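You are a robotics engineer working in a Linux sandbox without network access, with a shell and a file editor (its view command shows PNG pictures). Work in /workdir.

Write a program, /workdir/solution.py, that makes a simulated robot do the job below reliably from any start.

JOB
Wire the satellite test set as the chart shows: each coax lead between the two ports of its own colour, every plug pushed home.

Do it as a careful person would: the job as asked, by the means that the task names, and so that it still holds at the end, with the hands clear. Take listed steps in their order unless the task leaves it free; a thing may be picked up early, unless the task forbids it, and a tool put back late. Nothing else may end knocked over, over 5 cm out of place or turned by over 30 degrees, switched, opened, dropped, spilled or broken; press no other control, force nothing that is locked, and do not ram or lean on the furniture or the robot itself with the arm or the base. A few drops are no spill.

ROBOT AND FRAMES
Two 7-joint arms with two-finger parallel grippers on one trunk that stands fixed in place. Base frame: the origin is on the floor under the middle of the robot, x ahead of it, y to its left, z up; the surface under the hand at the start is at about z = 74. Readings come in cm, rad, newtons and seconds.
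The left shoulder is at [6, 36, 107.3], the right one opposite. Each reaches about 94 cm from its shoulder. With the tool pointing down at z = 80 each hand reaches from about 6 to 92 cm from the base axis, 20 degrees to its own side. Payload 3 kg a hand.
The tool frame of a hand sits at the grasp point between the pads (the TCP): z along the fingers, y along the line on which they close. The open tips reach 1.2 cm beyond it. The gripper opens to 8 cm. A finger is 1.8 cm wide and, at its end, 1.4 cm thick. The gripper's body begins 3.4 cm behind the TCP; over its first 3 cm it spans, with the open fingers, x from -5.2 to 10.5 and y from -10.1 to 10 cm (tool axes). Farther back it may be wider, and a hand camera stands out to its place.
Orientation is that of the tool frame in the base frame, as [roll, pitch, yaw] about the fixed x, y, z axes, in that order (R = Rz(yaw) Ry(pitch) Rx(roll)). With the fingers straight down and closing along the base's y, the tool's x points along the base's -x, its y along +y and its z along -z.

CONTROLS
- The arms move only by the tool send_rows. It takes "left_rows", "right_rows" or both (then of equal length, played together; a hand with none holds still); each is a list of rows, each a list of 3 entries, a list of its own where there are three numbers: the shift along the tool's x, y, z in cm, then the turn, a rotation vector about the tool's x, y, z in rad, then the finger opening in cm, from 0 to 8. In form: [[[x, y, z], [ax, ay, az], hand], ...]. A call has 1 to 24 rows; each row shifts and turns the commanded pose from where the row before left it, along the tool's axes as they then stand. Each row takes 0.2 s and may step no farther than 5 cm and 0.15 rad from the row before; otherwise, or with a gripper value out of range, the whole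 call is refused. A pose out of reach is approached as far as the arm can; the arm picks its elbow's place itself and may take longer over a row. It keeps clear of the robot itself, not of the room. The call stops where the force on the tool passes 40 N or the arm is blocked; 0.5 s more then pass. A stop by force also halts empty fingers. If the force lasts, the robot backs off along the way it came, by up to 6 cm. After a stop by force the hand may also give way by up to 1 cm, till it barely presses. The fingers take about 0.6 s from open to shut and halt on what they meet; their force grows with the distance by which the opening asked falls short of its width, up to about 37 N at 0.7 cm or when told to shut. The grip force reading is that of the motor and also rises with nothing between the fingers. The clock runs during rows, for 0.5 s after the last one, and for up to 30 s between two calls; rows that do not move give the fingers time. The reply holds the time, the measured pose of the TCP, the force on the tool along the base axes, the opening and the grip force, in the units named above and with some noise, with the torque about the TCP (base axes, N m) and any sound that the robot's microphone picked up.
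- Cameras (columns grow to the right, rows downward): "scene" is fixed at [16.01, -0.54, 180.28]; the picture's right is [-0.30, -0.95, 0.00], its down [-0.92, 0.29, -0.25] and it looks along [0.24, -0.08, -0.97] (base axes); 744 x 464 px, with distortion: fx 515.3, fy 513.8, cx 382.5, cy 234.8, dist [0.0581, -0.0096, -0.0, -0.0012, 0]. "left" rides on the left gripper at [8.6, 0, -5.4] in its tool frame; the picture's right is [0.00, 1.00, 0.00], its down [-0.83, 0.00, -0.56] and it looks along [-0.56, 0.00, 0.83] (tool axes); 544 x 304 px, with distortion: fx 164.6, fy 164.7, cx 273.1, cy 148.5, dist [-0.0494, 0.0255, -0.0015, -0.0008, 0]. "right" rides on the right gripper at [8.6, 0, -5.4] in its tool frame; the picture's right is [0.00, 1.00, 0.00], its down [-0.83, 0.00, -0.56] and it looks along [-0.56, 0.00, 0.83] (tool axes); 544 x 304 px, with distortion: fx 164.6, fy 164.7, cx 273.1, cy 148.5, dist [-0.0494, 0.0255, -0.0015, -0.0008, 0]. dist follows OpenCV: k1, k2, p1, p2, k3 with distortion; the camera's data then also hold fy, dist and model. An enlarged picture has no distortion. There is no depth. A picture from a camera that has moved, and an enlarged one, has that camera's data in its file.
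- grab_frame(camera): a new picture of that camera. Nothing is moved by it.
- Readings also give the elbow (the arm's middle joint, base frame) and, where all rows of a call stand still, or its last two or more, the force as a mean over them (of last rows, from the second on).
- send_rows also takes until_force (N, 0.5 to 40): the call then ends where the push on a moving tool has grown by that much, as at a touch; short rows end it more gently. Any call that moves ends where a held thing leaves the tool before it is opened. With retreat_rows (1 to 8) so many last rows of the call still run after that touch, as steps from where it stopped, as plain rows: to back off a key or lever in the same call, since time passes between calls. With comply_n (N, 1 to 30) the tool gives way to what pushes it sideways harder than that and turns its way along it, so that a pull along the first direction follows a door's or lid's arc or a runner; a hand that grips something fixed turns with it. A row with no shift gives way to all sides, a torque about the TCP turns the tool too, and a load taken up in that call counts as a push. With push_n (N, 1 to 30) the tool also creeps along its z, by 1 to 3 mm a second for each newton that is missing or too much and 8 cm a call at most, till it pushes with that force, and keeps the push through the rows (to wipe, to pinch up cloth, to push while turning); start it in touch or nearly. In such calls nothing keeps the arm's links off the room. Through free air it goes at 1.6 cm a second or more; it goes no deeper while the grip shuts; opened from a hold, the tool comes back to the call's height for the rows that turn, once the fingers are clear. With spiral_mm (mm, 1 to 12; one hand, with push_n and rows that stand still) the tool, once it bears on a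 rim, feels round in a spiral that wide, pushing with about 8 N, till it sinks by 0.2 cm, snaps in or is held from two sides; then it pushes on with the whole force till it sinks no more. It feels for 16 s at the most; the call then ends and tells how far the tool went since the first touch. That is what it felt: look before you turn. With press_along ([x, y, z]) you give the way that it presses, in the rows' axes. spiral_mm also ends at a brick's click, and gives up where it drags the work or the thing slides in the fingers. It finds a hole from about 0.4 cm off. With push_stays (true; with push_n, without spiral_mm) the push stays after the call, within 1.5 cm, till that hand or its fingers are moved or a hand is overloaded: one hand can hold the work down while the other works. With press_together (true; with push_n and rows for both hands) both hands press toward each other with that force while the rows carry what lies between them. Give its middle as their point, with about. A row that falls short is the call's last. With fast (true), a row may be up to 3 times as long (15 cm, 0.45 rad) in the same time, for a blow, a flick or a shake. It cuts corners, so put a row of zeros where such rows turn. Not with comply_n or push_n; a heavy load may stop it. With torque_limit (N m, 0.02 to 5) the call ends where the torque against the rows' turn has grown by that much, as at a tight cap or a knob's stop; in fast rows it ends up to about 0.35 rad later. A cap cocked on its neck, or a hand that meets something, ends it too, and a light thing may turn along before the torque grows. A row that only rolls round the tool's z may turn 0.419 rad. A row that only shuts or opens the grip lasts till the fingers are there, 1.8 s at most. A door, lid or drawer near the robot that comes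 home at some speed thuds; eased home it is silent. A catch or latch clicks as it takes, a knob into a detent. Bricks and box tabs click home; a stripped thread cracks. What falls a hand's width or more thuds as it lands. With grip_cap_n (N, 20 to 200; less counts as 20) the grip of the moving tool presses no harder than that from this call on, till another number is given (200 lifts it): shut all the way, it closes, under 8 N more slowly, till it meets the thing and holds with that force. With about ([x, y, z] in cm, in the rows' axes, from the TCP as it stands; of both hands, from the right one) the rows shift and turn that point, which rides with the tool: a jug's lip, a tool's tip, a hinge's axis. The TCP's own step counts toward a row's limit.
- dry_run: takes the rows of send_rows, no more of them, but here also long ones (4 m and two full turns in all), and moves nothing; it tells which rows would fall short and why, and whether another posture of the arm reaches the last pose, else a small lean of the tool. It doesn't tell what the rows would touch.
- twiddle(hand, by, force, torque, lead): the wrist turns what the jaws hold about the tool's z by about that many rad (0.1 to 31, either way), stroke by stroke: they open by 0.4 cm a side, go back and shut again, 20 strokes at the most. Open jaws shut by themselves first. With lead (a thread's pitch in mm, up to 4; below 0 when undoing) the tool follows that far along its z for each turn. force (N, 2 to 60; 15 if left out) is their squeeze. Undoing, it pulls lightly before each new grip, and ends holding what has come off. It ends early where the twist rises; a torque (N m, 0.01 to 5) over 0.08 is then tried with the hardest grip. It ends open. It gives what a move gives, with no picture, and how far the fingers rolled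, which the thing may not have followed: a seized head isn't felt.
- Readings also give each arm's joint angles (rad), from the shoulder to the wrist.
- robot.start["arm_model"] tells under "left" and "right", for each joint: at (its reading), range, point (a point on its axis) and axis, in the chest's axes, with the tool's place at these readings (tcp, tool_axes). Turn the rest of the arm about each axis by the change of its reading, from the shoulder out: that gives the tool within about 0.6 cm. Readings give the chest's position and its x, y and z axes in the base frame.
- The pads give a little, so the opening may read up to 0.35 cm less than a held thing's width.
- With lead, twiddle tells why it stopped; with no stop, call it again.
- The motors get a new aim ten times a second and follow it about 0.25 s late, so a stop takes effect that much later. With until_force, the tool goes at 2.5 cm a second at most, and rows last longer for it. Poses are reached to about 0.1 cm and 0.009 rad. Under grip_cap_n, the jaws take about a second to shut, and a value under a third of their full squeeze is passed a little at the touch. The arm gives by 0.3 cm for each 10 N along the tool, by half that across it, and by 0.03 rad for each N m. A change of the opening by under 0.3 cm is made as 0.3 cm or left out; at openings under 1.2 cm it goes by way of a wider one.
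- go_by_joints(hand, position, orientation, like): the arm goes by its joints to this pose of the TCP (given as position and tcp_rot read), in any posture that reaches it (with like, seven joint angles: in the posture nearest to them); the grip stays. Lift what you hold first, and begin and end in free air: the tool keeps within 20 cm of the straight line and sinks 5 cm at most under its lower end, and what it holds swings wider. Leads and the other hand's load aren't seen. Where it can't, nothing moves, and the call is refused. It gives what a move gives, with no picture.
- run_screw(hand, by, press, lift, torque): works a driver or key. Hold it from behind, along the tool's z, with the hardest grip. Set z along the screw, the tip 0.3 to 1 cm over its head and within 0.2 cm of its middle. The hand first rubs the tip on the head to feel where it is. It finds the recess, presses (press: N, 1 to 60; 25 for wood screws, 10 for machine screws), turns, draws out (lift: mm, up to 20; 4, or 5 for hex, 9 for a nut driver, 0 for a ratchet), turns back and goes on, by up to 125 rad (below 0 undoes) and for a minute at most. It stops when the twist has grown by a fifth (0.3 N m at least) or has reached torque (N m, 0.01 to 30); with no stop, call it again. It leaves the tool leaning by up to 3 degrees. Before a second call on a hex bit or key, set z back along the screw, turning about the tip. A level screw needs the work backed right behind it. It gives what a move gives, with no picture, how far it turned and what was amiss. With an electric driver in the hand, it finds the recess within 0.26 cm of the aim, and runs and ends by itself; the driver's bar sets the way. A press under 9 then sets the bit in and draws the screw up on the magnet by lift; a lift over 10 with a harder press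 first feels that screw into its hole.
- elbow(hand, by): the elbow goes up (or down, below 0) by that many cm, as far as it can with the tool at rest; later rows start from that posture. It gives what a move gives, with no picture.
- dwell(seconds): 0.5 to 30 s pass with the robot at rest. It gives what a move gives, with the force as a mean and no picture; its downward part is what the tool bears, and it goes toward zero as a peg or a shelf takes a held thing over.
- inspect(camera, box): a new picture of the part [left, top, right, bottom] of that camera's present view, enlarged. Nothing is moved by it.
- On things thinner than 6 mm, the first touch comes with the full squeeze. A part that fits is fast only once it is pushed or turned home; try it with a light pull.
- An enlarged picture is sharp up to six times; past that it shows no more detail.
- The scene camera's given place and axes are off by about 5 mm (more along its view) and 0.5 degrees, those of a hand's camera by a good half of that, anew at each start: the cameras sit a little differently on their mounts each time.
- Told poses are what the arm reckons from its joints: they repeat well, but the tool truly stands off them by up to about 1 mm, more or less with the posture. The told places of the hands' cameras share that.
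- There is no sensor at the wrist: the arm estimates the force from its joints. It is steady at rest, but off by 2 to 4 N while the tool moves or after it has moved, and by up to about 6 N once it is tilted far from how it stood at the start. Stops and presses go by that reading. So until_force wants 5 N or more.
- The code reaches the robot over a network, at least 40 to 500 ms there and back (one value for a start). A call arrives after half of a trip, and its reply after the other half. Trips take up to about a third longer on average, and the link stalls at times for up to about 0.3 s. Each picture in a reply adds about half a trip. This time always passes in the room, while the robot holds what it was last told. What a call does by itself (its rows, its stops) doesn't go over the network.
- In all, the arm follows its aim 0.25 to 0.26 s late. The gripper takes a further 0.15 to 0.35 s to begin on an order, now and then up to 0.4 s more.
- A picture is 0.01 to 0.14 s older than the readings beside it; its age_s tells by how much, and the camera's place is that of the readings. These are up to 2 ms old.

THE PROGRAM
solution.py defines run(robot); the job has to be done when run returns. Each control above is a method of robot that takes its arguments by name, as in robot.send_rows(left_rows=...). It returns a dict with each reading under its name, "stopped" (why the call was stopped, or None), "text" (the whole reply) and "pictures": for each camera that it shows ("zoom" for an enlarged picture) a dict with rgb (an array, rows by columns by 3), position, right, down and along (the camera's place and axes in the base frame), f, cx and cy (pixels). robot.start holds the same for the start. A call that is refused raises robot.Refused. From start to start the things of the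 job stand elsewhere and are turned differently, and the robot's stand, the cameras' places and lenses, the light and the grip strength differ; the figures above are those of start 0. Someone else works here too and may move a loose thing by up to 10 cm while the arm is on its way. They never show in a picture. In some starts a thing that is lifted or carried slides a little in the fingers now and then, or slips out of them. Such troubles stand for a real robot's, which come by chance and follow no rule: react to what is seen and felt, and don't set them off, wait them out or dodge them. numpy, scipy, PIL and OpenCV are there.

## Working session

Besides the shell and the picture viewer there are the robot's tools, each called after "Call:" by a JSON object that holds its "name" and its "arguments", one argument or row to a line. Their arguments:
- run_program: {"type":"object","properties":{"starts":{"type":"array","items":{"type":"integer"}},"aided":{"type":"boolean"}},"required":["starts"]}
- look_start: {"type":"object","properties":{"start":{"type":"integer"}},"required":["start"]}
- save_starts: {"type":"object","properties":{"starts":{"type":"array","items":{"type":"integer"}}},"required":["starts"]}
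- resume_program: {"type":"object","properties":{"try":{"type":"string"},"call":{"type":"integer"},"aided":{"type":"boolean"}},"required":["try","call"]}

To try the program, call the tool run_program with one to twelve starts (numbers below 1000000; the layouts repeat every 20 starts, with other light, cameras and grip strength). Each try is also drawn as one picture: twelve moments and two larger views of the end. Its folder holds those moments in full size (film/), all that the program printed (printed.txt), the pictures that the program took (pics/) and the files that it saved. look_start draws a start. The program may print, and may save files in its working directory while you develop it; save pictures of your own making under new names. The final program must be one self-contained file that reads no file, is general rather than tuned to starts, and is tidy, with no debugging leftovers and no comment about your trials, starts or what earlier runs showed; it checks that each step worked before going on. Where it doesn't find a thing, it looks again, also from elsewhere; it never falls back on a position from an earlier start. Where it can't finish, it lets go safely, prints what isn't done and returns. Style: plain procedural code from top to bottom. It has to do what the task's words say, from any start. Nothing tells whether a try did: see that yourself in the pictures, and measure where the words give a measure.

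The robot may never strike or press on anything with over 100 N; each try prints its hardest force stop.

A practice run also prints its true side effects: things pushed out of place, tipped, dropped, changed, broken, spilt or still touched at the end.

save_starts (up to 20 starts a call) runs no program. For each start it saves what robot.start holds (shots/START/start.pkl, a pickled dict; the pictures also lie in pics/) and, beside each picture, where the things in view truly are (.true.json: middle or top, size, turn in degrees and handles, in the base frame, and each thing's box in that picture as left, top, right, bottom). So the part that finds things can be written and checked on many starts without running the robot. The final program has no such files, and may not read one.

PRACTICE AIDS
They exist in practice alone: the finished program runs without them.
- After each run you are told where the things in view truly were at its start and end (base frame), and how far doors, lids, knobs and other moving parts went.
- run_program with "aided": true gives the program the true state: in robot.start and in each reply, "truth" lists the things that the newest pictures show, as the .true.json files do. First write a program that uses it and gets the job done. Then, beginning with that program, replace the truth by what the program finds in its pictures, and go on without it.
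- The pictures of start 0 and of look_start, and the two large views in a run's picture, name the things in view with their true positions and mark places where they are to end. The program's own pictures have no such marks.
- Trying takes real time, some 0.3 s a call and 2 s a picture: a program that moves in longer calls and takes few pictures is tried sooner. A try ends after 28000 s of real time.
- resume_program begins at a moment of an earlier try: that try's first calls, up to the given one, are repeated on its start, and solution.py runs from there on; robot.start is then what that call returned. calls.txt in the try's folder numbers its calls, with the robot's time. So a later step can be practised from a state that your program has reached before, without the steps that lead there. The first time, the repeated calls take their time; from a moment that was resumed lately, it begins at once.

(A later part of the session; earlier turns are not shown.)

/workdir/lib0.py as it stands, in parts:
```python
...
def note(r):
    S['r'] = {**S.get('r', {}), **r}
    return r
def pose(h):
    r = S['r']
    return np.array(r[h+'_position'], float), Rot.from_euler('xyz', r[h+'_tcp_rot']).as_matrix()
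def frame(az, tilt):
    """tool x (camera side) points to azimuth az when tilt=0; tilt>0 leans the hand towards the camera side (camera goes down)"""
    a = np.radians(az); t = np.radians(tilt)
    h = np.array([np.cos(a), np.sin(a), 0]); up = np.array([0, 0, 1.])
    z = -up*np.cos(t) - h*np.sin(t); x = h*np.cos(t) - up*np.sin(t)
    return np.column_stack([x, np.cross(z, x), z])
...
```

View /workdir/v/a.png

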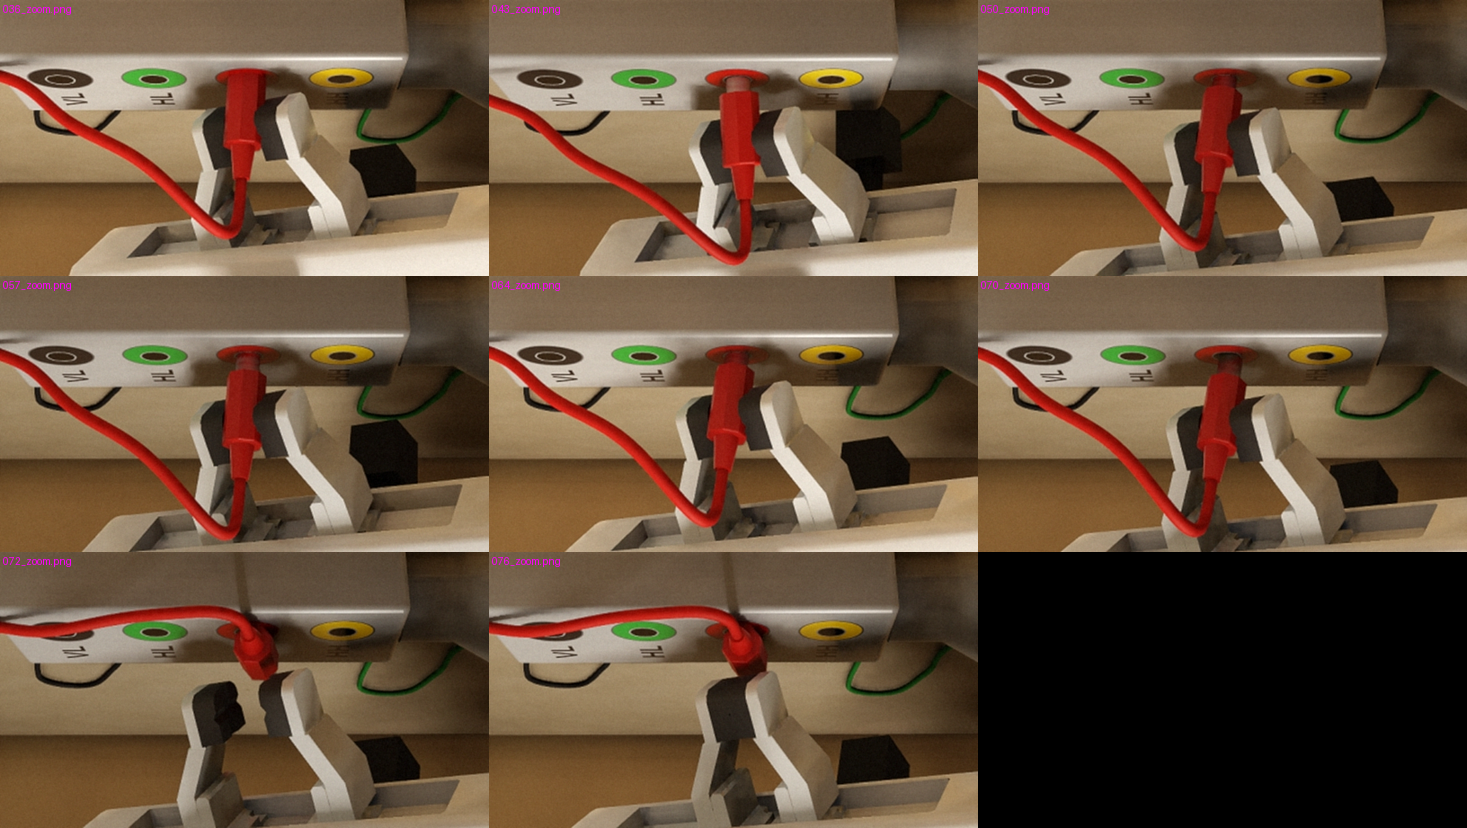

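```bash
cd /workdir; cat > ex1.py <<'EOF'
def run(robot):
    note(robot.start)
    t = time.time()
    rows = {}
    for h, y in (('left', 24), ('right', -20)):
        p, R = pose(h); rows[h] = (p, R, np.array([47, y, 106.]), frame(180, -15))
    def mk(h, n=10):
        p0, R0, p, R = rows[h]; rv = Rot.from_matrix(R0.T@R).as_rotvec()
        return [[((R0@Rot.from_rotvec(rv*i/n).as_matrix()).T@(p-p0)/n).tolist(), (rv/n).tolist(), 8] for i in range(n)]
    r = note(robot.send_rows(left_rows=mk('left'), right_rows=mk('right')))
    print(r['stopped'], r['left_position'], r['right_position'])
    for h in ('left', 'right'):
        robot.grab_frame(camera=h)
        robot.inspect(camera=h, box=[152, 70, 392, 205])
    robot.inspect(camera='left', box=[30, 70, 270, 205])
    robot.inspect(camera='right', box=[274, 70, 514, 205])
    r = robot.inspect(camera='right', box=[250, 100, 300, 200]); print(r['text'], r['pictures']['zoom']['rgb'].shape, time.time()-t)
EOF
cat lib0.py arm.py lib1.py ex1.py > solution.py
```

```text
(no output)
```

Call:
{"name": "run_program", "arguments": {
  "starts": [1,2,3,4,5,7,9,10,12,14,17,18]
}}

```text
start 1: the program ran to its end; ended at 6 s after 8 calls; force stops 0; side effects: none; picture: runs/010_start1/film.png
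truly, at the start (base frame, cm): black coax lead middle [60.9, 48.7, 74.3]; black coax plug middle [61.0, 37.6, 74.7], turned 13.0 degrees; black coax plug middle [65.6, 38.6, 74.7], turned 13.0 degrees; green coax lead middle [37.8, 49.1, 74.3]; green coax plug middle [38.0, 38.0, 74.7], turned 13.0 degrees; green coax plug middle [42.7, 39.1, 74.7], turned 13.0 degrees; red coax lead middle [51.0, 50.6, 74.3]; red coax plug middle [48.4, 39.7, 74.7], turned -1.0 degrees; red coax plug middle [53.2, 39.6, 74.7], turned -1.0 degrees; yellow coax lead middle [64.9, -25.9, 74.3]; yellow coax plug middle [57.6, -17.4, 74.7], turned 28.0 degrees; yellow coax plug middle [61.9, -15.1, 74.7], turned 28.0 degrees; white coax lead middle [40.5, -24.7, 74.3]; white coax plug middle [42.6, -13.8, 74.7], turned -23.0 degrees; white coax plug middle [47.0, -15.7, 74.7], turned -23.0 degrees
truly, at the end (base frame, cm): black coax lead middle [60.9, 48.7, 74.3]; black coax plug middle [61.0, 37.6, 74.7], turned 13.0 degrees; black coax plug middle [65.6, 38.6, 74.7], turned 13.0 degrees; green coax lead middle [37.8, 49.1, 74.3]; green coax plug middle [38.0, 38.0, 74.7], turned 13.0 degrees; green coax plug middle [42.7, 39.1, 74.7], turned 13.0 degrees; red coax lead middle [51.0, 50.6, 74.3]; red coax plug middle [48.4, 39.7, 74.7], turned -1.0 degrees; red coax plug middle [53.2, 39.6, 74.7], turned -1.0 degrees; yellow coax lead middle [64.9, -25.9, 74.3]; yellow coax plug middle [57.6, -17.4, 74.7], turned 28.0 degrees; yellow coax plug middle [61.9, -15.1, 74.7], turned 28.0 degrees; white coax lead middle [40.5, -24.7, 74.3]; white coax plug middle [42.6, -13.8, 74.7], turned -23.0 degrees; white coax plug middle [47.0, -15.7, 74.7], turned -23.0 degrees
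None [46.97, 23.95, 106.02] [46.93, -19.99, 105.95]
3.06 times; it has an f, cx and cy of its own (307, 544, 3) 17.134369373321533

start 2: the program ran to its end; ended at 4 s after 8 calls; force stops 0; side effects: none; picture: runs/010_start2/film.png
truly, at the start (base frame, cm): black coax lead middle [57.7, 46.7, 74.5]; black coax plug middle [57.8, 35.6, 74.7], turned 10.0 degrees; black coax plug middle [62.4, 36.6, 74.7], turned 14.0 degrees; green coax lead middle [34.9, 49.3, 74.3]; green coax plug middle [34.2, 38.1, 74.7], turned 9.0 degrees; green coax plug middle [38.9, 38.8, 74.7], turned 9.0 degrees; red coax lead middle [53.2, 45.6, 74.3]; red coax plug middle [45.9, 37.2, 74.7], turned -27.0 degrees; red coax plug middle [50.1, 34.8, 74.7], turned -28.0 degrees; yellow coax lead middle [57.1, -30.1, 74.3]; yellow coax plug middle [52.2, -20.1, 74.7], turned 13.0 degrees; yellow coax plug middle [56.9, -19.0, 74.7], turned 13.0 degrees; white coax lead middle [44.0, -27.1, 74.3]; white coax plug middle [42.5, -16.1, 74.7], turned -5.0 degrees; white coax plug middle [47.3, -16.4, 74.7], turned -5.0 degrees; wiring chart middle [74.7, 6.8, 87.3], turned -96.0 degrees
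truly, at the end (base frame, cm): black coax lead middle [57.7, 46.7, 74.5]; black coax plug middle [57.8, 35.6, 74.7], turned 10.0 degrees; black coax plug middle [62.4, 36.6, 74.7], turned 14.0 degrees; green coax lead middle [34.9, 49.3, 74.3]; green coax plug middle [34.2, 38.1, 74.7], turned 9.0 degrees; green coax plug middle [38.9, 38.8, 74.7], turned 9.0 degrees; red coax lead middle [53.2, 45.6, 74.3]; red coax plug middle [45.9, 37.2, 74.7], turned -27.0 degrees; red coax plug middle [50.1, 34.8, 74.7], turned -28.0 degrees; yellow coax lead middle [57.1, -30.1, 74.3]; yellow coax plug middle [52.2, -20.1, 74.7], turned 13.0 degrees; yellow coax plug middle [56.9, -19.0, 74.7], turned 13.0 degrees; white coax lead middle [44.0, -27.1, 74.3]; white coax plug middle [42.5, -16.1, 74.7], turned -5.0 degrees; white coax plug middle [47.3, -16.4, 74.7], turned -5.0 degrees; wiring chart middle [74.7, 6.8, 87.3], turned -96.0 degrees
None [46.95, 24.01, 106.04] [46.91, -19.93, 106.03]
3.06 times; it has an f, cx and cy of its own (307, 544, 3) 14.618870258331299

start 3: the program ran to its end; ended at 5 s after 8 calls; force stops 0; side effects: none; picture: runs/010_start3/film.png
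truly, at the start (base frame, cm): black coax lead middle [69.3, 38.4, 74.3]; black coax plug middle [64.1, 28.5, 74.7], turned -15.0 degrees; black coax plug middle [68.8, 27.3, 74.7], turned -15.0 degrees; green coax lead middle [38.6, 35.1, 74.3]; green coax plug middle [38.9, 24.0, 74.7], turned 14.0 degrees; green coax plug middle [43.6, 25.2, 74.7], turned 14.0 degrees; red coax lead middle [51.9, 40.1, 74.3]; red coax plug middle [53.6, 29.1, 74.7], turned 21.0 degrees; red coax plug middle [58.0, 30.8, 74.7], turned 21.0 degrees; yellow coax lead middle [71.0, -35.6, 74.3]; yellow coax plug middle [67.9, -24.9, 74.7], turned 4.0 degrees; yellow coax plug middle [72.7, -24.6, 74.7], turned 4.0 degrees; white coax lead middle [53.3, -37.9, 74.3]; white coax plug middle [52.9, -26.8, 74.7], turned -10.0 degrees; white coax plug middle [57.6, -27.6, 74.7], turned -10.0 degrees
truly, at the end (base frame, cm): black coax lead middle [69.3, 38.4, 74.3]; black coax plug middle [64.1, 28.5, 74.7], turned -15.0 degrees; black coax plug middle [68.8, 27.3, 74.7], turned -15.0 degrees; green coax lead middle [38.6, 35.1, 74.3]; green coax plug middle [38.9, 24.0, 74.7], turned 14.0 degrees; green coax plug middle [43.6, 25.2, 74.7], turned 14.0 degrees; red coax lead middle [51.9, 40.1, 74.3]; red coax plug middle [53.6, 29.1, 74.7], turned 21.0 degrees; red coax plug middle [58.0, 30.8, 74.7], turned 21.0 degrees; yellow coax lead middle [71.0, -35.6, 74.3]; yellow coax plug middle [67.9, -24.9, 74.7], turned 4.0 degrees; yellow coax plug middle [72.7, -24.6, 74.7], turned 4.0 degrees; white coax lead middle [53.3, -37.9, 74.3]; white coax plug middle [52.9, -26.8, 74.7], turned -10.0 degrees; white coax plug middle [57.6, -27.6, 74.7], turned -10.0 degrees
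None [46.95, 23.98, 106.08] [47.04, -19.99, 106.06]
3.06 times; it has an f, cx and cy of its own (307, 544, 3) 14.916874170303345

start 4: the program ran to its end; ended at 4 s after 8 calls; force stops 0; side effects: none; picture: runs/010_start4/film.png
truly, at the start (base frame, cm): black coax lead middle [68.1, 27.5, 74.3]; black coax plug middle [68.1, 16.3, 74.7], turned 12.0 degrees; black coax plug middle [72.8, 17.4, 74.7], turned 12.0 degrees; green coax lead middle [42.2, 27.4, 74.3]; green coax plug middle [43.6, 16.3, 74.7], turned 20.0 degrees; green coax plug middle [48.2, 17.9, 74.7], turned 20.0 degrees; red coax lead middle [59.5, 30.9, 74.3]; red coax plug middle [54.7, 20.8, 74.7], turned -13.0 degrees; red coax plug middle [59.4, 19.7, 74.7], turned -13.0 degrees; yellow coax lead middle [64.3, -48.8, 74.3]; yellow coax plug middle [61.3, -38.0, 74.7], turned 3.0 degrees; yellow coax plug middle [66.1, -37.8, 74.7], turned 3.0 degrees; white coax lead middle [56.8, -48.1, 74.3]; white coax plug middle [50.4, -39.1, 74.7], turned 23.0 degrees; white coax plug middle [54.8, -37.2, 74.7], turned 23.0 degrees; wiring chart middle [85.6, -21.8, 87.3], turned -101.0 degrees
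truly, at the end (base frame, cm): black coax lead middle [68.1, 27.5, 74.3]; black coax plug middle [68.1, 16.3, 74.7], turned 12.0 degrees; black coax plug middle [72.8, 17.4, 74.7], turned 12.0 degrees; green coax lead middle [42.2, 27.4, 74.3]; green coax plug middle [43.6, 16.3, 74.7], turned 20.0 degrees; green coax plug middle [48.2, 17.9, 74.7], turned 20.0 degrees; red coax lead middle [59.5, 30.9, 74.3]; red coax plug middle [54.7, 20.8, 74.7], turned -13.0 degrees; red coax plug middle [59.4, 19.7, 74.7], turned -13.0 degrees; yellow coax lead middle [64.3, -48.8, 74.3]; yellow coax plug middle [61.3, -38.0, 74.7], turned 3.0 degrees; yellow coax plug middle [66.1, -37.8, 74.7], turned 3.0 degrees; white coax lead middle [56.8, -48.1, 74.3]; white coax plug middle [50.4, -39.1, 74.7], turned 23.0 degrees; white coax plug middle [54.8, -37.2, 74.7], turned 23.0 degrees; wiring chart middle [85.6, -21.8, 87.3], turned -101.0 degrees
None [47.08, 24.02, 105.95] [47.03, -20.02, 105.94]
3.06 times; it has an f, cx and cy of its own (307, 544, 3) 13.665704250335693

start 5: the program ran to its end; ended at 7 s after 8 calls; force stops 0; side effects: none; picture: runs/010_start5/film.png
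truly, at the start (base frame, cm): black coax lead middle [70.5, 39.4, 74.3]; black coax plug middle [66.1, 29.1, 74.7], turned -10.0 degrees; black coax plug middle [70.9, 28.2, 74.7], turned -10.0 degrees; green coax lead middle [44.5, 43.3, 74.3]; green coax plug middle [43.4, 32.2, 74.7], turned 7.0 degrees; green coax plug middle [48.1, 32.7, 74.7], turned 7.0 degrees; red coax lead middle [62.0, 40.3, 74.3]; red coax plug middle [55.8, 31.0, 74.7], turned -22.0 degrees; red coax plug middle [60.2, 29.3, 74.7], turned -22.0 degrees; yellow coax lead middle [63.8, -33.5, 74.3]; yellow coax plug middle [67.4, -22.9, 74.7], turned -31.0 degrees; yellow coax plug middle [71.5, -25.4, 74.7], turned -31.0 degrees; white coax lead middle [49.7, -31.3, 74.3]; white coax plug middle [49.1, -20.2, 74.7], turned -10.0 degrees; white coax plug middle [53.9, -21.0, 74.7], turned -10.0 degrees; wiring chart middle [87.4, 10.0, 87.3], turned -95.0 degrees
truly, at the end (base frame, cm): black coax lead middle [70.5, 39.4, 74.3]; black coax plug middle [66.1, 29.1, 74.7], turned -10.0 degrees; black coax plug middle [70.9, 28.2, 74.7], turned -10.0 degrees; green coax lead middle [44.5, 43.3, 74.3]; green coax plug middle [43.4, 32.2, 74.7], turned 7.0 degrees; green coax plug middle [48.1, 32.7, 74.7], turned 7.0 degrees; red coax lead middle [62.0, 40.3, 74.3]; red coax plug middle [55.8, 31.0, 74.7], turned -22.0 degrees; red coax plug middle [60.2, 29.3, 74.7], turned -22.0 degrees; yellow coax lead middle [63.8, -33.5, 74.3]; yellow coax plug middle [67.4, -22.9, 74.7], turned -31.0 degrees; yellow coax plug middle [71.5, -25.4, 74.7], turned -31.0 degrees; white coax lead middle [49.7, -31.3, 74.3]; white coax plug middle [49.1, -20.2, 74.7], turned -10.0 degrees; white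 coax plug middle [53.9, -21.0, 74.7], turned -10.0 degrees
None [47.04, 23.98, 106.03] [46.95, -20.01, 105.98]
3.06 times; it has an f, cx and cy of its own (307, 544, 3) 15.221717357635498

start 7: the program ran to its end; ended at 4 s after 8 calls; force stops 0; side effects: none; picture: runs/010_start7/film.png
truly, at the start (base frame, cm): black coax lead middle [67.0, 35.1, 74.3]; black coax plug middle [62.5, 24.9, 74.7], turned -11.0 degrees; black coax plug middle [67.2, 23.9, 74.7], turned -11.0 degrees; green coax lead middle [42.7, 34.0, 74.3]; green coax plug middle [36.9, 24.1, 74.7], turned -26.0 degrees; green coax plug middle [41.0, 23.4, 74.7], turned -18.0 degrees; red coax lead middle [49.6, 29.8, 74.3]; red coax plug middle [47.9, 18.8, 74.7], turned 3.0 degrees; red coax plug middle [52.7, 19.1, 74.7], turned 5.0 degrees; yellow coax lead middle [57.0, -43.7, 74.3]; yellow coax plug middle [61.0, -33.4, 74.7], turned -34.0 degrees; yellow coax plug middle [65.0, -36.0, 74.7], turned -34.0 degrees; white coax lead middle [37.0, -42.4, 74.3]; white coax plug middle [38.9, -31.5, 74.7], turned -22.0 degrees; white coax plug middle [43.4, -33.3, 74.7], turned -22.0 degrees; wiring chart middle [79.6, -6.4, 87.3], turned -96.0 degrees
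truly, at the end (base frame, cm): black coax lead middle [67.0, 35.1, 74.3]; black coax plug middle [62.5, 24.9, 74.7], turned -11.0 degrees; black coax plug middle [67.2, 23.9, 74.7], turned -11.0 degrees; green coax lead middle [42.7, 34.0, 74.3]; green coax plug middle [36.9, 24.1, 74.7], turned -26.0 degrees; green coax plug middle [41.0, 23.4, 74.7], turned -18.0 degrees; red coax lead middle [49.6, 29.8, 74.3]; red coax plug middle [47.9, 18.8, 74.7], turned 3.0 degrees; red coax plug middle [52.7, 19.1, 74.7], turned 5.0 degrees; yellow coax lead middle [57.0, -43.7, 74.3]; yellow coax plug middle [61.0, -33.4, 74.7], turned -34.0 degrees; yellow coax plug middle [65.0, -36.0, 74.7], turned -34.0 degrees; white coax lead middle [37.0, -42.4, 74.3]; white coax plug middle [38.9, -31.5, 74.7], turned -22.0 degrees; white coax plug middle [43.4, -33.3, 74.7], turned -22.0 degrees; wiring chart middle [79.6, -6.4, 87.3], turned -96.0 degrees
None [46.99, 24.02, 105.98] [47.03, -20.06, 106.03]
3.06 times; it has an f, cx and cy of its own (307, 544, 3) 14.701474666595459

start 9: the program ran to its end; ended at 4 s after 8 calls; force stops 0; side effects: none; picture: runs/010_start9/film.png
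truly, at the start (base frame, cm): black coax lead middle [64.9, 48.8, 74.3]; black coax plug middle [58.7, 39.6, 74.7], turned -21.0 degrees; black coax plug middle [63.2, 37.8, 74.7], turned -21.0 degrees; green coax lead middle [36.4, 49.4, 74.3]; green coax plug middle [36.0, 38.3, 74.7], turned 10.0 degrees; green coax plug middle [40.7, 39.2, 74.7], turned 10.0 degrees; red coax lead middle [53.4, 49.0, 74.3]; red coax plug middle [46.4, 40.3, 74.7], turned -26.0 degrees; red coax plug middle [50.7, 38.1, 74.7], turned -26.0 degrees; yellow coax lead middle [52.6, -24.9, 74.3]; yellow coax plug middle [55.1, -14.1, 74.7], turned -26.0 degrees; yellow coax plug middle [59.5, -16.2, 74.7], turned -26.0 degrees; white coax lead middle [47.5, -31.0, 74.4]; white coax plug middle [42.5, -21.0, 74.7], turned 14.0 degrees; white coax plug middle [47.2, -19.9, 74.7], turned 7.0 degrees; wiring chart middle [78.3, 7.2, 87.3], turned -98.0 degrees
truly, at the end (base frame, cm): black coax lead middle [64.9, 48.8, 74.3]; black coax plug middle [58.7, 39.6, 74.7], turned -21.0 degrees; black coax plug middle [63.2, 37.8, 74.7], turned -21.0 degrees; green coax lead middle [36.4, 49.4, 74.3]; green coax plug middle [36.0, 38.3, 74.7], turned 10.0 degrees; green coax plug middle [40.7, 39.2, 74.7], turned 10.0 degrees; red coax lead middle [53.4, 49.0, 74.3]; red coax plug middle [46.4, 40.3, 74.7], turned -26.0 degrees; red coax plug middle [50.7, 38.1, 74.7], turned -26.0 degrees; yellow coax lead middle [52.6, -24.9, 74.3]; yellow coax plug middle [55.1, -14.1, 74.7], turned -26.0 degrees; yellow coax plug middle [59.5, -16.2, 74.7], turned -26.0 degrees; white coax lead middle [47.5, -31.0, 74.4]; white coax plug middle [42.5, -21.0, 74.7], turned 14.0 degrees; white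 coax plug middle [47.2, -19.9, 74.7], turned 7.0 degrees; wiring chart middle [78.3, 7.2, 87.3], turned -98.0 degrees
None [46.95, 23.91, 106.03] [47.01, -19.98, 106.01]
3.06 times; it has an f, cx and cy of its own (307, 544, 3) 14.818516731262207

start 10: the program ran to its end; ended at 3 s after 8 calls; force stops 0; side effects: none; picture: runs/010_start10/film.png
truly, at the start (base frame, cm): black coax lead middle [69.1, 28.0, 74.3]; black coax plug middle [66.4, 17.2, 74.7], turned -2.0 degrees; black coax plug middle [71.2, 17.0, 74.7], turned -2.0 degrees; green coax lead middle [33.6, 40.9, 74.3]; green coax plug middle [36.1, 30.0, 74.7], turned 25.0 degrees; green coax plug middle [40.4, 32.0, 74.7], turned 25.0 degrees; red coax lead middle [55.0, 35.3, 74.3]; red coax plug middle [48.3, 26.4, 74.7], turned -24.0 degrees; red coax plug middle [52.7, 24.4, 74.7], turned -24.0 degrees; yellow coax lead middle [51.8, -36.9, 74.4]; yellow coax plug middle [55.5, -26.6, 74.7], turned -29.0 degrees; yellow coax plug middle [57.9, -28.0, 74.7], turned -23.0 degrees; white coax lead middle [45.4, -38.7, 74.4]; white coax plug middle [41.0, -28.4, 74.7], turned 11.0 degrees; white coax plug middle [45.9, -27.6, 74.7], turned 9.0 degrees; wiring chart middle [75.8, -9.2, 87.3], turned -99.0 degrees
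truly, at the end (base frame, cm): black coax lead middle [69.1, 28.0, 74.3]; black coax plug middle [66.4, 17.2, 74.7], turned -2.0 degrees; black coax plug middle [71.2, 17.0, 74.7], turned -2.0 degrees; green coax lead middle [33.6, 40.9, 74.3]; green coax plug middle [36.1, 30.0, 74.7], turned 25.0 degrees; green coax plug middle [40.4, 32.0, 74.7], turned 25.0 degrees; red coax lead middle [55.0, 35.3, 74.3]; red coax plug middle [48.3, 26.4, 74.7], turned -24.0 degrees; red coax plug middle [52.7, 24.4, 74.7], turned -24.0 degrees; yellow coax lead middle [51.8, -36.9, 74.4]; yellow coax plug middle [55.5, -26.6, 74.7], turned -29.0 degrees; yellow coax plug middle [57.9, -28.0, 74.7], turned -23.0 degrees; white coax lead middle [45.4, -38.7, 74.4]; white coax plug middle [41.0, -28.4, 74.7], turned 11.0 degrees; white coax plug middle [45.9, -27.6, 74.7], turned 9.0 degrees; wiring chart middle [75.8, -9.2, 87.3], turned -99.0 degrees
None [47.02, 23.98, 106.03] [46.97, -19.97, 106.03]
3.06 times; it has an f, cx and cy of its own (307, 544, 3) 12.724499940872192

start 12: the program ran to its end; ended at 4 s after 8 calls; force stops 0; side effects: none; picture: runs/010_start12/film.png
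truly, at the start (base frame, cm): black coax lead middle [68.8, 42.6, 74.3]; black coax plug middle [62.0, 33.9, 74.7], turned -26.0 degrees; black coax plug middle [66.3, 31.8, 74.7], turned -26.0 degrees; green coax lead middle [42.1, 42.7, 74.3]; green coax plug middle [39.1, 32.0, 74.7], turned -3.0 degrees; green coax plug middle [43.9, 31.7, 74.7], turned -3.0 degrees; red coax lead middle [50.6, 39.1, 74.3]; red coax plug middle [48.8, 28.1, 74.7], turned 3.0 degrees; red coax plug middle [53.5, 28.4, 74.7], turned 3.0 degrees; yellow coax lead middle [55.7, -30.5, 74.3]; yellow coax plug middle [54.3, -19.5, 74.7], turned -6.0 degrees; yellow coax plug middle [59.1, -20.0, 74.7], turned -6.0 degrees; white coax lead middle [42.6, -33.9, 74.3]; white coax plug middle [39.6, -23.2, 74.7], turned 3.0 degrees; white coax plug middle [44.4, -22.9, 74.7], turned 3.0 degrees; wiring chart middle [81.8, 6.0, 87.3], turned -89.0 degrees
truly, at the end (base frame, cm): black coax lead middle [68.8, 42.6, 74.3]; black coax plug middle [62.0, 33.9, 74.7], turned -26.0 degrees; black coax plug middle [66.3, 31.8, 74.7], turned -26.0 degrees; green coax lead middle [42.1, 42.7, 74.3]; green coax plug middle [39.1, 32.0, 74.7], turned -3.0 degrees; green coax plug middle [43.9, 31.7, 74.7], turned -3.0 degrees; red coax lead middle [50.6, 39.1, 74.3]; red coax plug middle [48.8, 28.1, 74.7], turned 3.0 degrees; red coax plug middle [53.5, 28.4, 74.7], turned 3.0 degrees; yellow coax lead middle [55.7, -30.5, 74.3]; yellow coax plug middle [54.3, -19.5, 74.7], turned -6.0 degrees; yellow coax plug middle [59.1, -20.0, 74.7], turned -6.0 degrees; white coax lead middle [42.6, -33.9, 74.3]; white coax plug middle [39.6, -23.2, 74.7], turned 3.0 degrees; white coax plug middle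 [44.4, -22.9, 74.7], turned 3.0 degrees
None [47.01, 23.99, 105.98] [46.97, -20.07, 106.0]
3.06 times; it has an f, cx and cy of its own (307, 544, 3) 13.326098203659058

start 14: the program ran to its end; ended at 5 s after 8 calls; force stops 0; side effects: none; picture: runs/010_start14/film.png
truly, at the start (base frame, cm): black coax lead middle [59.9, 37.1, 74.3]; black coax plug middle [56.0, 26.7, 74.7], turned -8.0 degrees; black coax plug middle [60.8, 26.0, 74.7], turned -8.0 degrees; green coax lead middle [42.4, 36.6, 74.4]; green coax plug middle [35.7, 27.3, 74.7], turned -24.0 degrees; green coax plug middle [40.3, 26.0, 74.7], turned -25.0 degrees; red coax lead middle [49.3, 41.2, 74.4]; red coax plug middle [46.8, 30.6, 74.7], turned 4.0 degrees; red coax plug middle [51.5, 30.1, 74.7], turned -3.0 degrees; yellow coax lead middle [53.3, -37.5, 74.3]; yellow coax plug middle [48.4, -27.5, 74.7], turned 14.0 degrees; yellow coax plug middle [53.0, -26.4, 74.7], turned 14.0 degrees; white coax lead middle [41.6, -38.8, 74.3]; white coax plug middle [37.2, -28.6, 74.7], turned 11.0 degrees; white coax plug middle [41.9, -27.7, 74.7], turned 11.0 degrees; wiring chart middle [77.6, 4.0, 87.3], turned -101.0 degrees
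truly, at the end (base frame, cm): black coax lead middle [59.9, 37.1, 74.3]; black coax plug middle [56.0, 26.7, 74.7], turned -8.0 degrees; black coax plug middle [60.8, 26.0, 74.7], turned -8.0 degrees; green coax lead middle [42.4, 36.6, 74.4]; green coax plug middle [35.7, 27.3, 74.7], turned -24.0 degrees; green coax plug middle [40.3, 26.0, 74.7], turned -25.0 degrees; red coax lead middle [49.3, 41.2, 74.4]; red coax plug middle [46.8, 30.6, 74.7], turned 4.0 degrees; red coax plug middle [51.5, 30.1, 74.7], turned -3.0 degrees; yellow coax lead middle [53.3, -37.5, 74.3]; yellow coax plug middle [48.4, -27.5, 74.7], turned 14.0 degrees; yellow coax plug middle [53.0, -26.4, 74.7], turned 14.0 degrees; white coax lead middle [41.6, -38.8, 74.3]; white coax plug middle [37.2, -28.6, 74.7], turned 11.0 degrees; white coax plug middle [41.9, -27.7, 74.7], turned 11.0 degrees; wiring chart middle [77.6, 4.0, 87.3], turned -101.0 degrees
None [47.01, 23.98, 106.04] [46.97, -20.01, 106.02]
3.06 times; it has an f, cx and cy of its own (307, 544, 3) 13.399632930755615

start 17: the program ran to its end; ended at 6 s after 8 calls; force stops 0; side effects: none; picture: runs/010_start17/film.png
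truly, at the start (base frame, cm): black coax lead middle [64.1, 31.8, 74.3]; black coax plug middle [65.2, 20.7, 74.7], turned 18.0 degrees; black coax plug middle [69.7, 22.2, 74.7], turned 18.0 degrees; green coax lead middle [26.2, 33.6, 74.3]; green coax plug middle [29.5, 23.0, 74.7], turned 30.0 degrees; green coax plug middle [33.7, 25.3, 74.7], turned 30.0 degrees; red coax lead middle [42.9, 36.5, 74.3]; red coax plug middle [45.9, 25.8, 74.7], turned 28.0 degrees; red coax plug middle [50.1, 28.0, 74.7], turned 28.0 degrees; yellow coax lead middle [65.9, -35.4, 74.3]; yellow coax plug middle [59.0, -26.7, 74.7], turned 26.0 degrees; yellow coax plug middle [63.3, -24.6, 74.7], turned 26.0 degrees; white coax lead middle [43.0, -35.1, 74.3]; white coax plug middle [40.1, -24.4, 74.7], turned 3.0 degrees; white coax plug middle [44.9, -24.2, 74.7], turned 3.0 degrees; wiring chart middle [79.7, -10.4, 87.3], turned -87.0 degrees
truly, at the end (base frame, cm): black coax lead middle [64.1, 31.8, 74.3]; black coax plug middle [65.2, 20.7, 74.7], turned 18.0 degrees; black coax plug middle [69.7, 22.2, 74.7], turned 18.0 degrees; green coax lead middle [26.2, 33.6, 74.3]; green coax plug middle [29.5, 23.0, 74.7], turned 30.0 degrees; green coax plug middle [33.7, 25.3, 74.7], turned 30.0 degrees; red coax lead middle [42.9, 36.5, 74.3]; red coax plug middle [45.9, 25.8, 74.7], turned 28.0 degrees; red coax plug middle [50.1, 28.0, 74.7], turned 28.0 degrees; yellow coax lead middle [65.9, -35.4, 74.3]; yellow coax plug middle [59.0, -26.7, 74.7], turned 26.0 degrees; yellow coax plug middle [63.3, -24.6, 74.7], turned 26.0 degrees; white coax lead middle [43.0, -35.1, 74.3]; white coax plug middle [40.1, -24.4, 74.7], turned 3.0 degrees; white coax plug middle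 [44.9, -24.2, 74.7], turned 3.0 degrees; wiring chart middle [79.7, -10.4, 87.3], turned -87.0 degrees
None [47.04, 24.03, 105.93] [46.93, -20.09, 105.96]
3.06 times; it has an f, cx and cy of its own (307, 544, 3) 16.890742540359497

start 18: the program ran to its end; ended at 4 s after 8 calls; force stops 0; side effects: none; picture: runs/010_start18/film.png
truly, at the start (base frame, cm): black coax lead middle [72.0, 49.9, 74.3]; black coax plug middle [67.3, 39.8, 74.7], turned -12.0 degrees; black coax plug middle [72.0, 38.8, 74.7], turned -12.0 degrees; green coax lead middle [44.7, 48.5, 74.3]; green coax plug middle [44.0, 37.4, 74.7], turned 9.0 degrees; green coax plug middle [48.8, 38.1, 74.7], turned 9.0 degrees; red coax lead middle [64.3, 49.1, 74.3]; red coax plug middle [56.7, 41.0, 74.7], turned -31.0 degrees; red coax plug middle [60.8, 38.5, 74.7], turned -31.0 degrees; yellow coax lead middle [60.9, -26.8, 74.3]; yellow coax plug middle [61.7, -15.7, 74.7], turned -17.0 degrees; yellow coax plug middle [66.3, -17.1, 74.7], turned -17.0 degrees; white coax lead middle [51.2, -32.6, 74.3]; white coax plug middle [52.0, -21.5, 74.7], turned -16.0 degrees; white coax plug middle [56.6, -22.9, 74.7], turned -16.0 degrees; wiring chart middle [88.5, 3.3, 87.3], turned -82.0 degrees
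truly, at the end (base frame, cm): black coax lead middle [72.0, 49.9, 74.3]; black coax plug middle [67.3, 39.8, 74.7], turned -12.0 degrees; black coax plug middle [72.0, 38.8, 74.7], turned -12.0 degrees; green coax lead middle [44.7, 48.5, 74.3]; green coax plug middle [44.0, 37.4, 74.7], turned 9.0 degrees; green coax plug middle [48.8, 38.1, 74.7], turned 9.0 degrees; red coax lead middle [64.3, 49.1, 74.3]; red coax plug middle [56.7, 41.0, 74.7], turned -31.0 degrees; red coax plug middle [60.8, 38.5, 74.7], turned -31.0 degrees; yellow coax lead middle [60.9, -26.8, 74.3]; yellow coax plug middle [61.7, -15.7, 74.7], turned -17.0 degrees; yellow coax plug middle [66.3, -17.1, 74.7], turned -17.0 degrees; white coax lead middle [51.2, -32.6, 74.3]; white coax plug middle [52.0, -21.5, 74.7], turned -16.0 degrees; white coax plug middle [56.6, -22.9, 74.7], turned -16.0 degrees
None [46.99, 24.09, 105.95] [46.92, -20.0, 106.0]
3.06 times; it has an f, cx and cy of its own (307, 544, 3) 11.934183359146118
```

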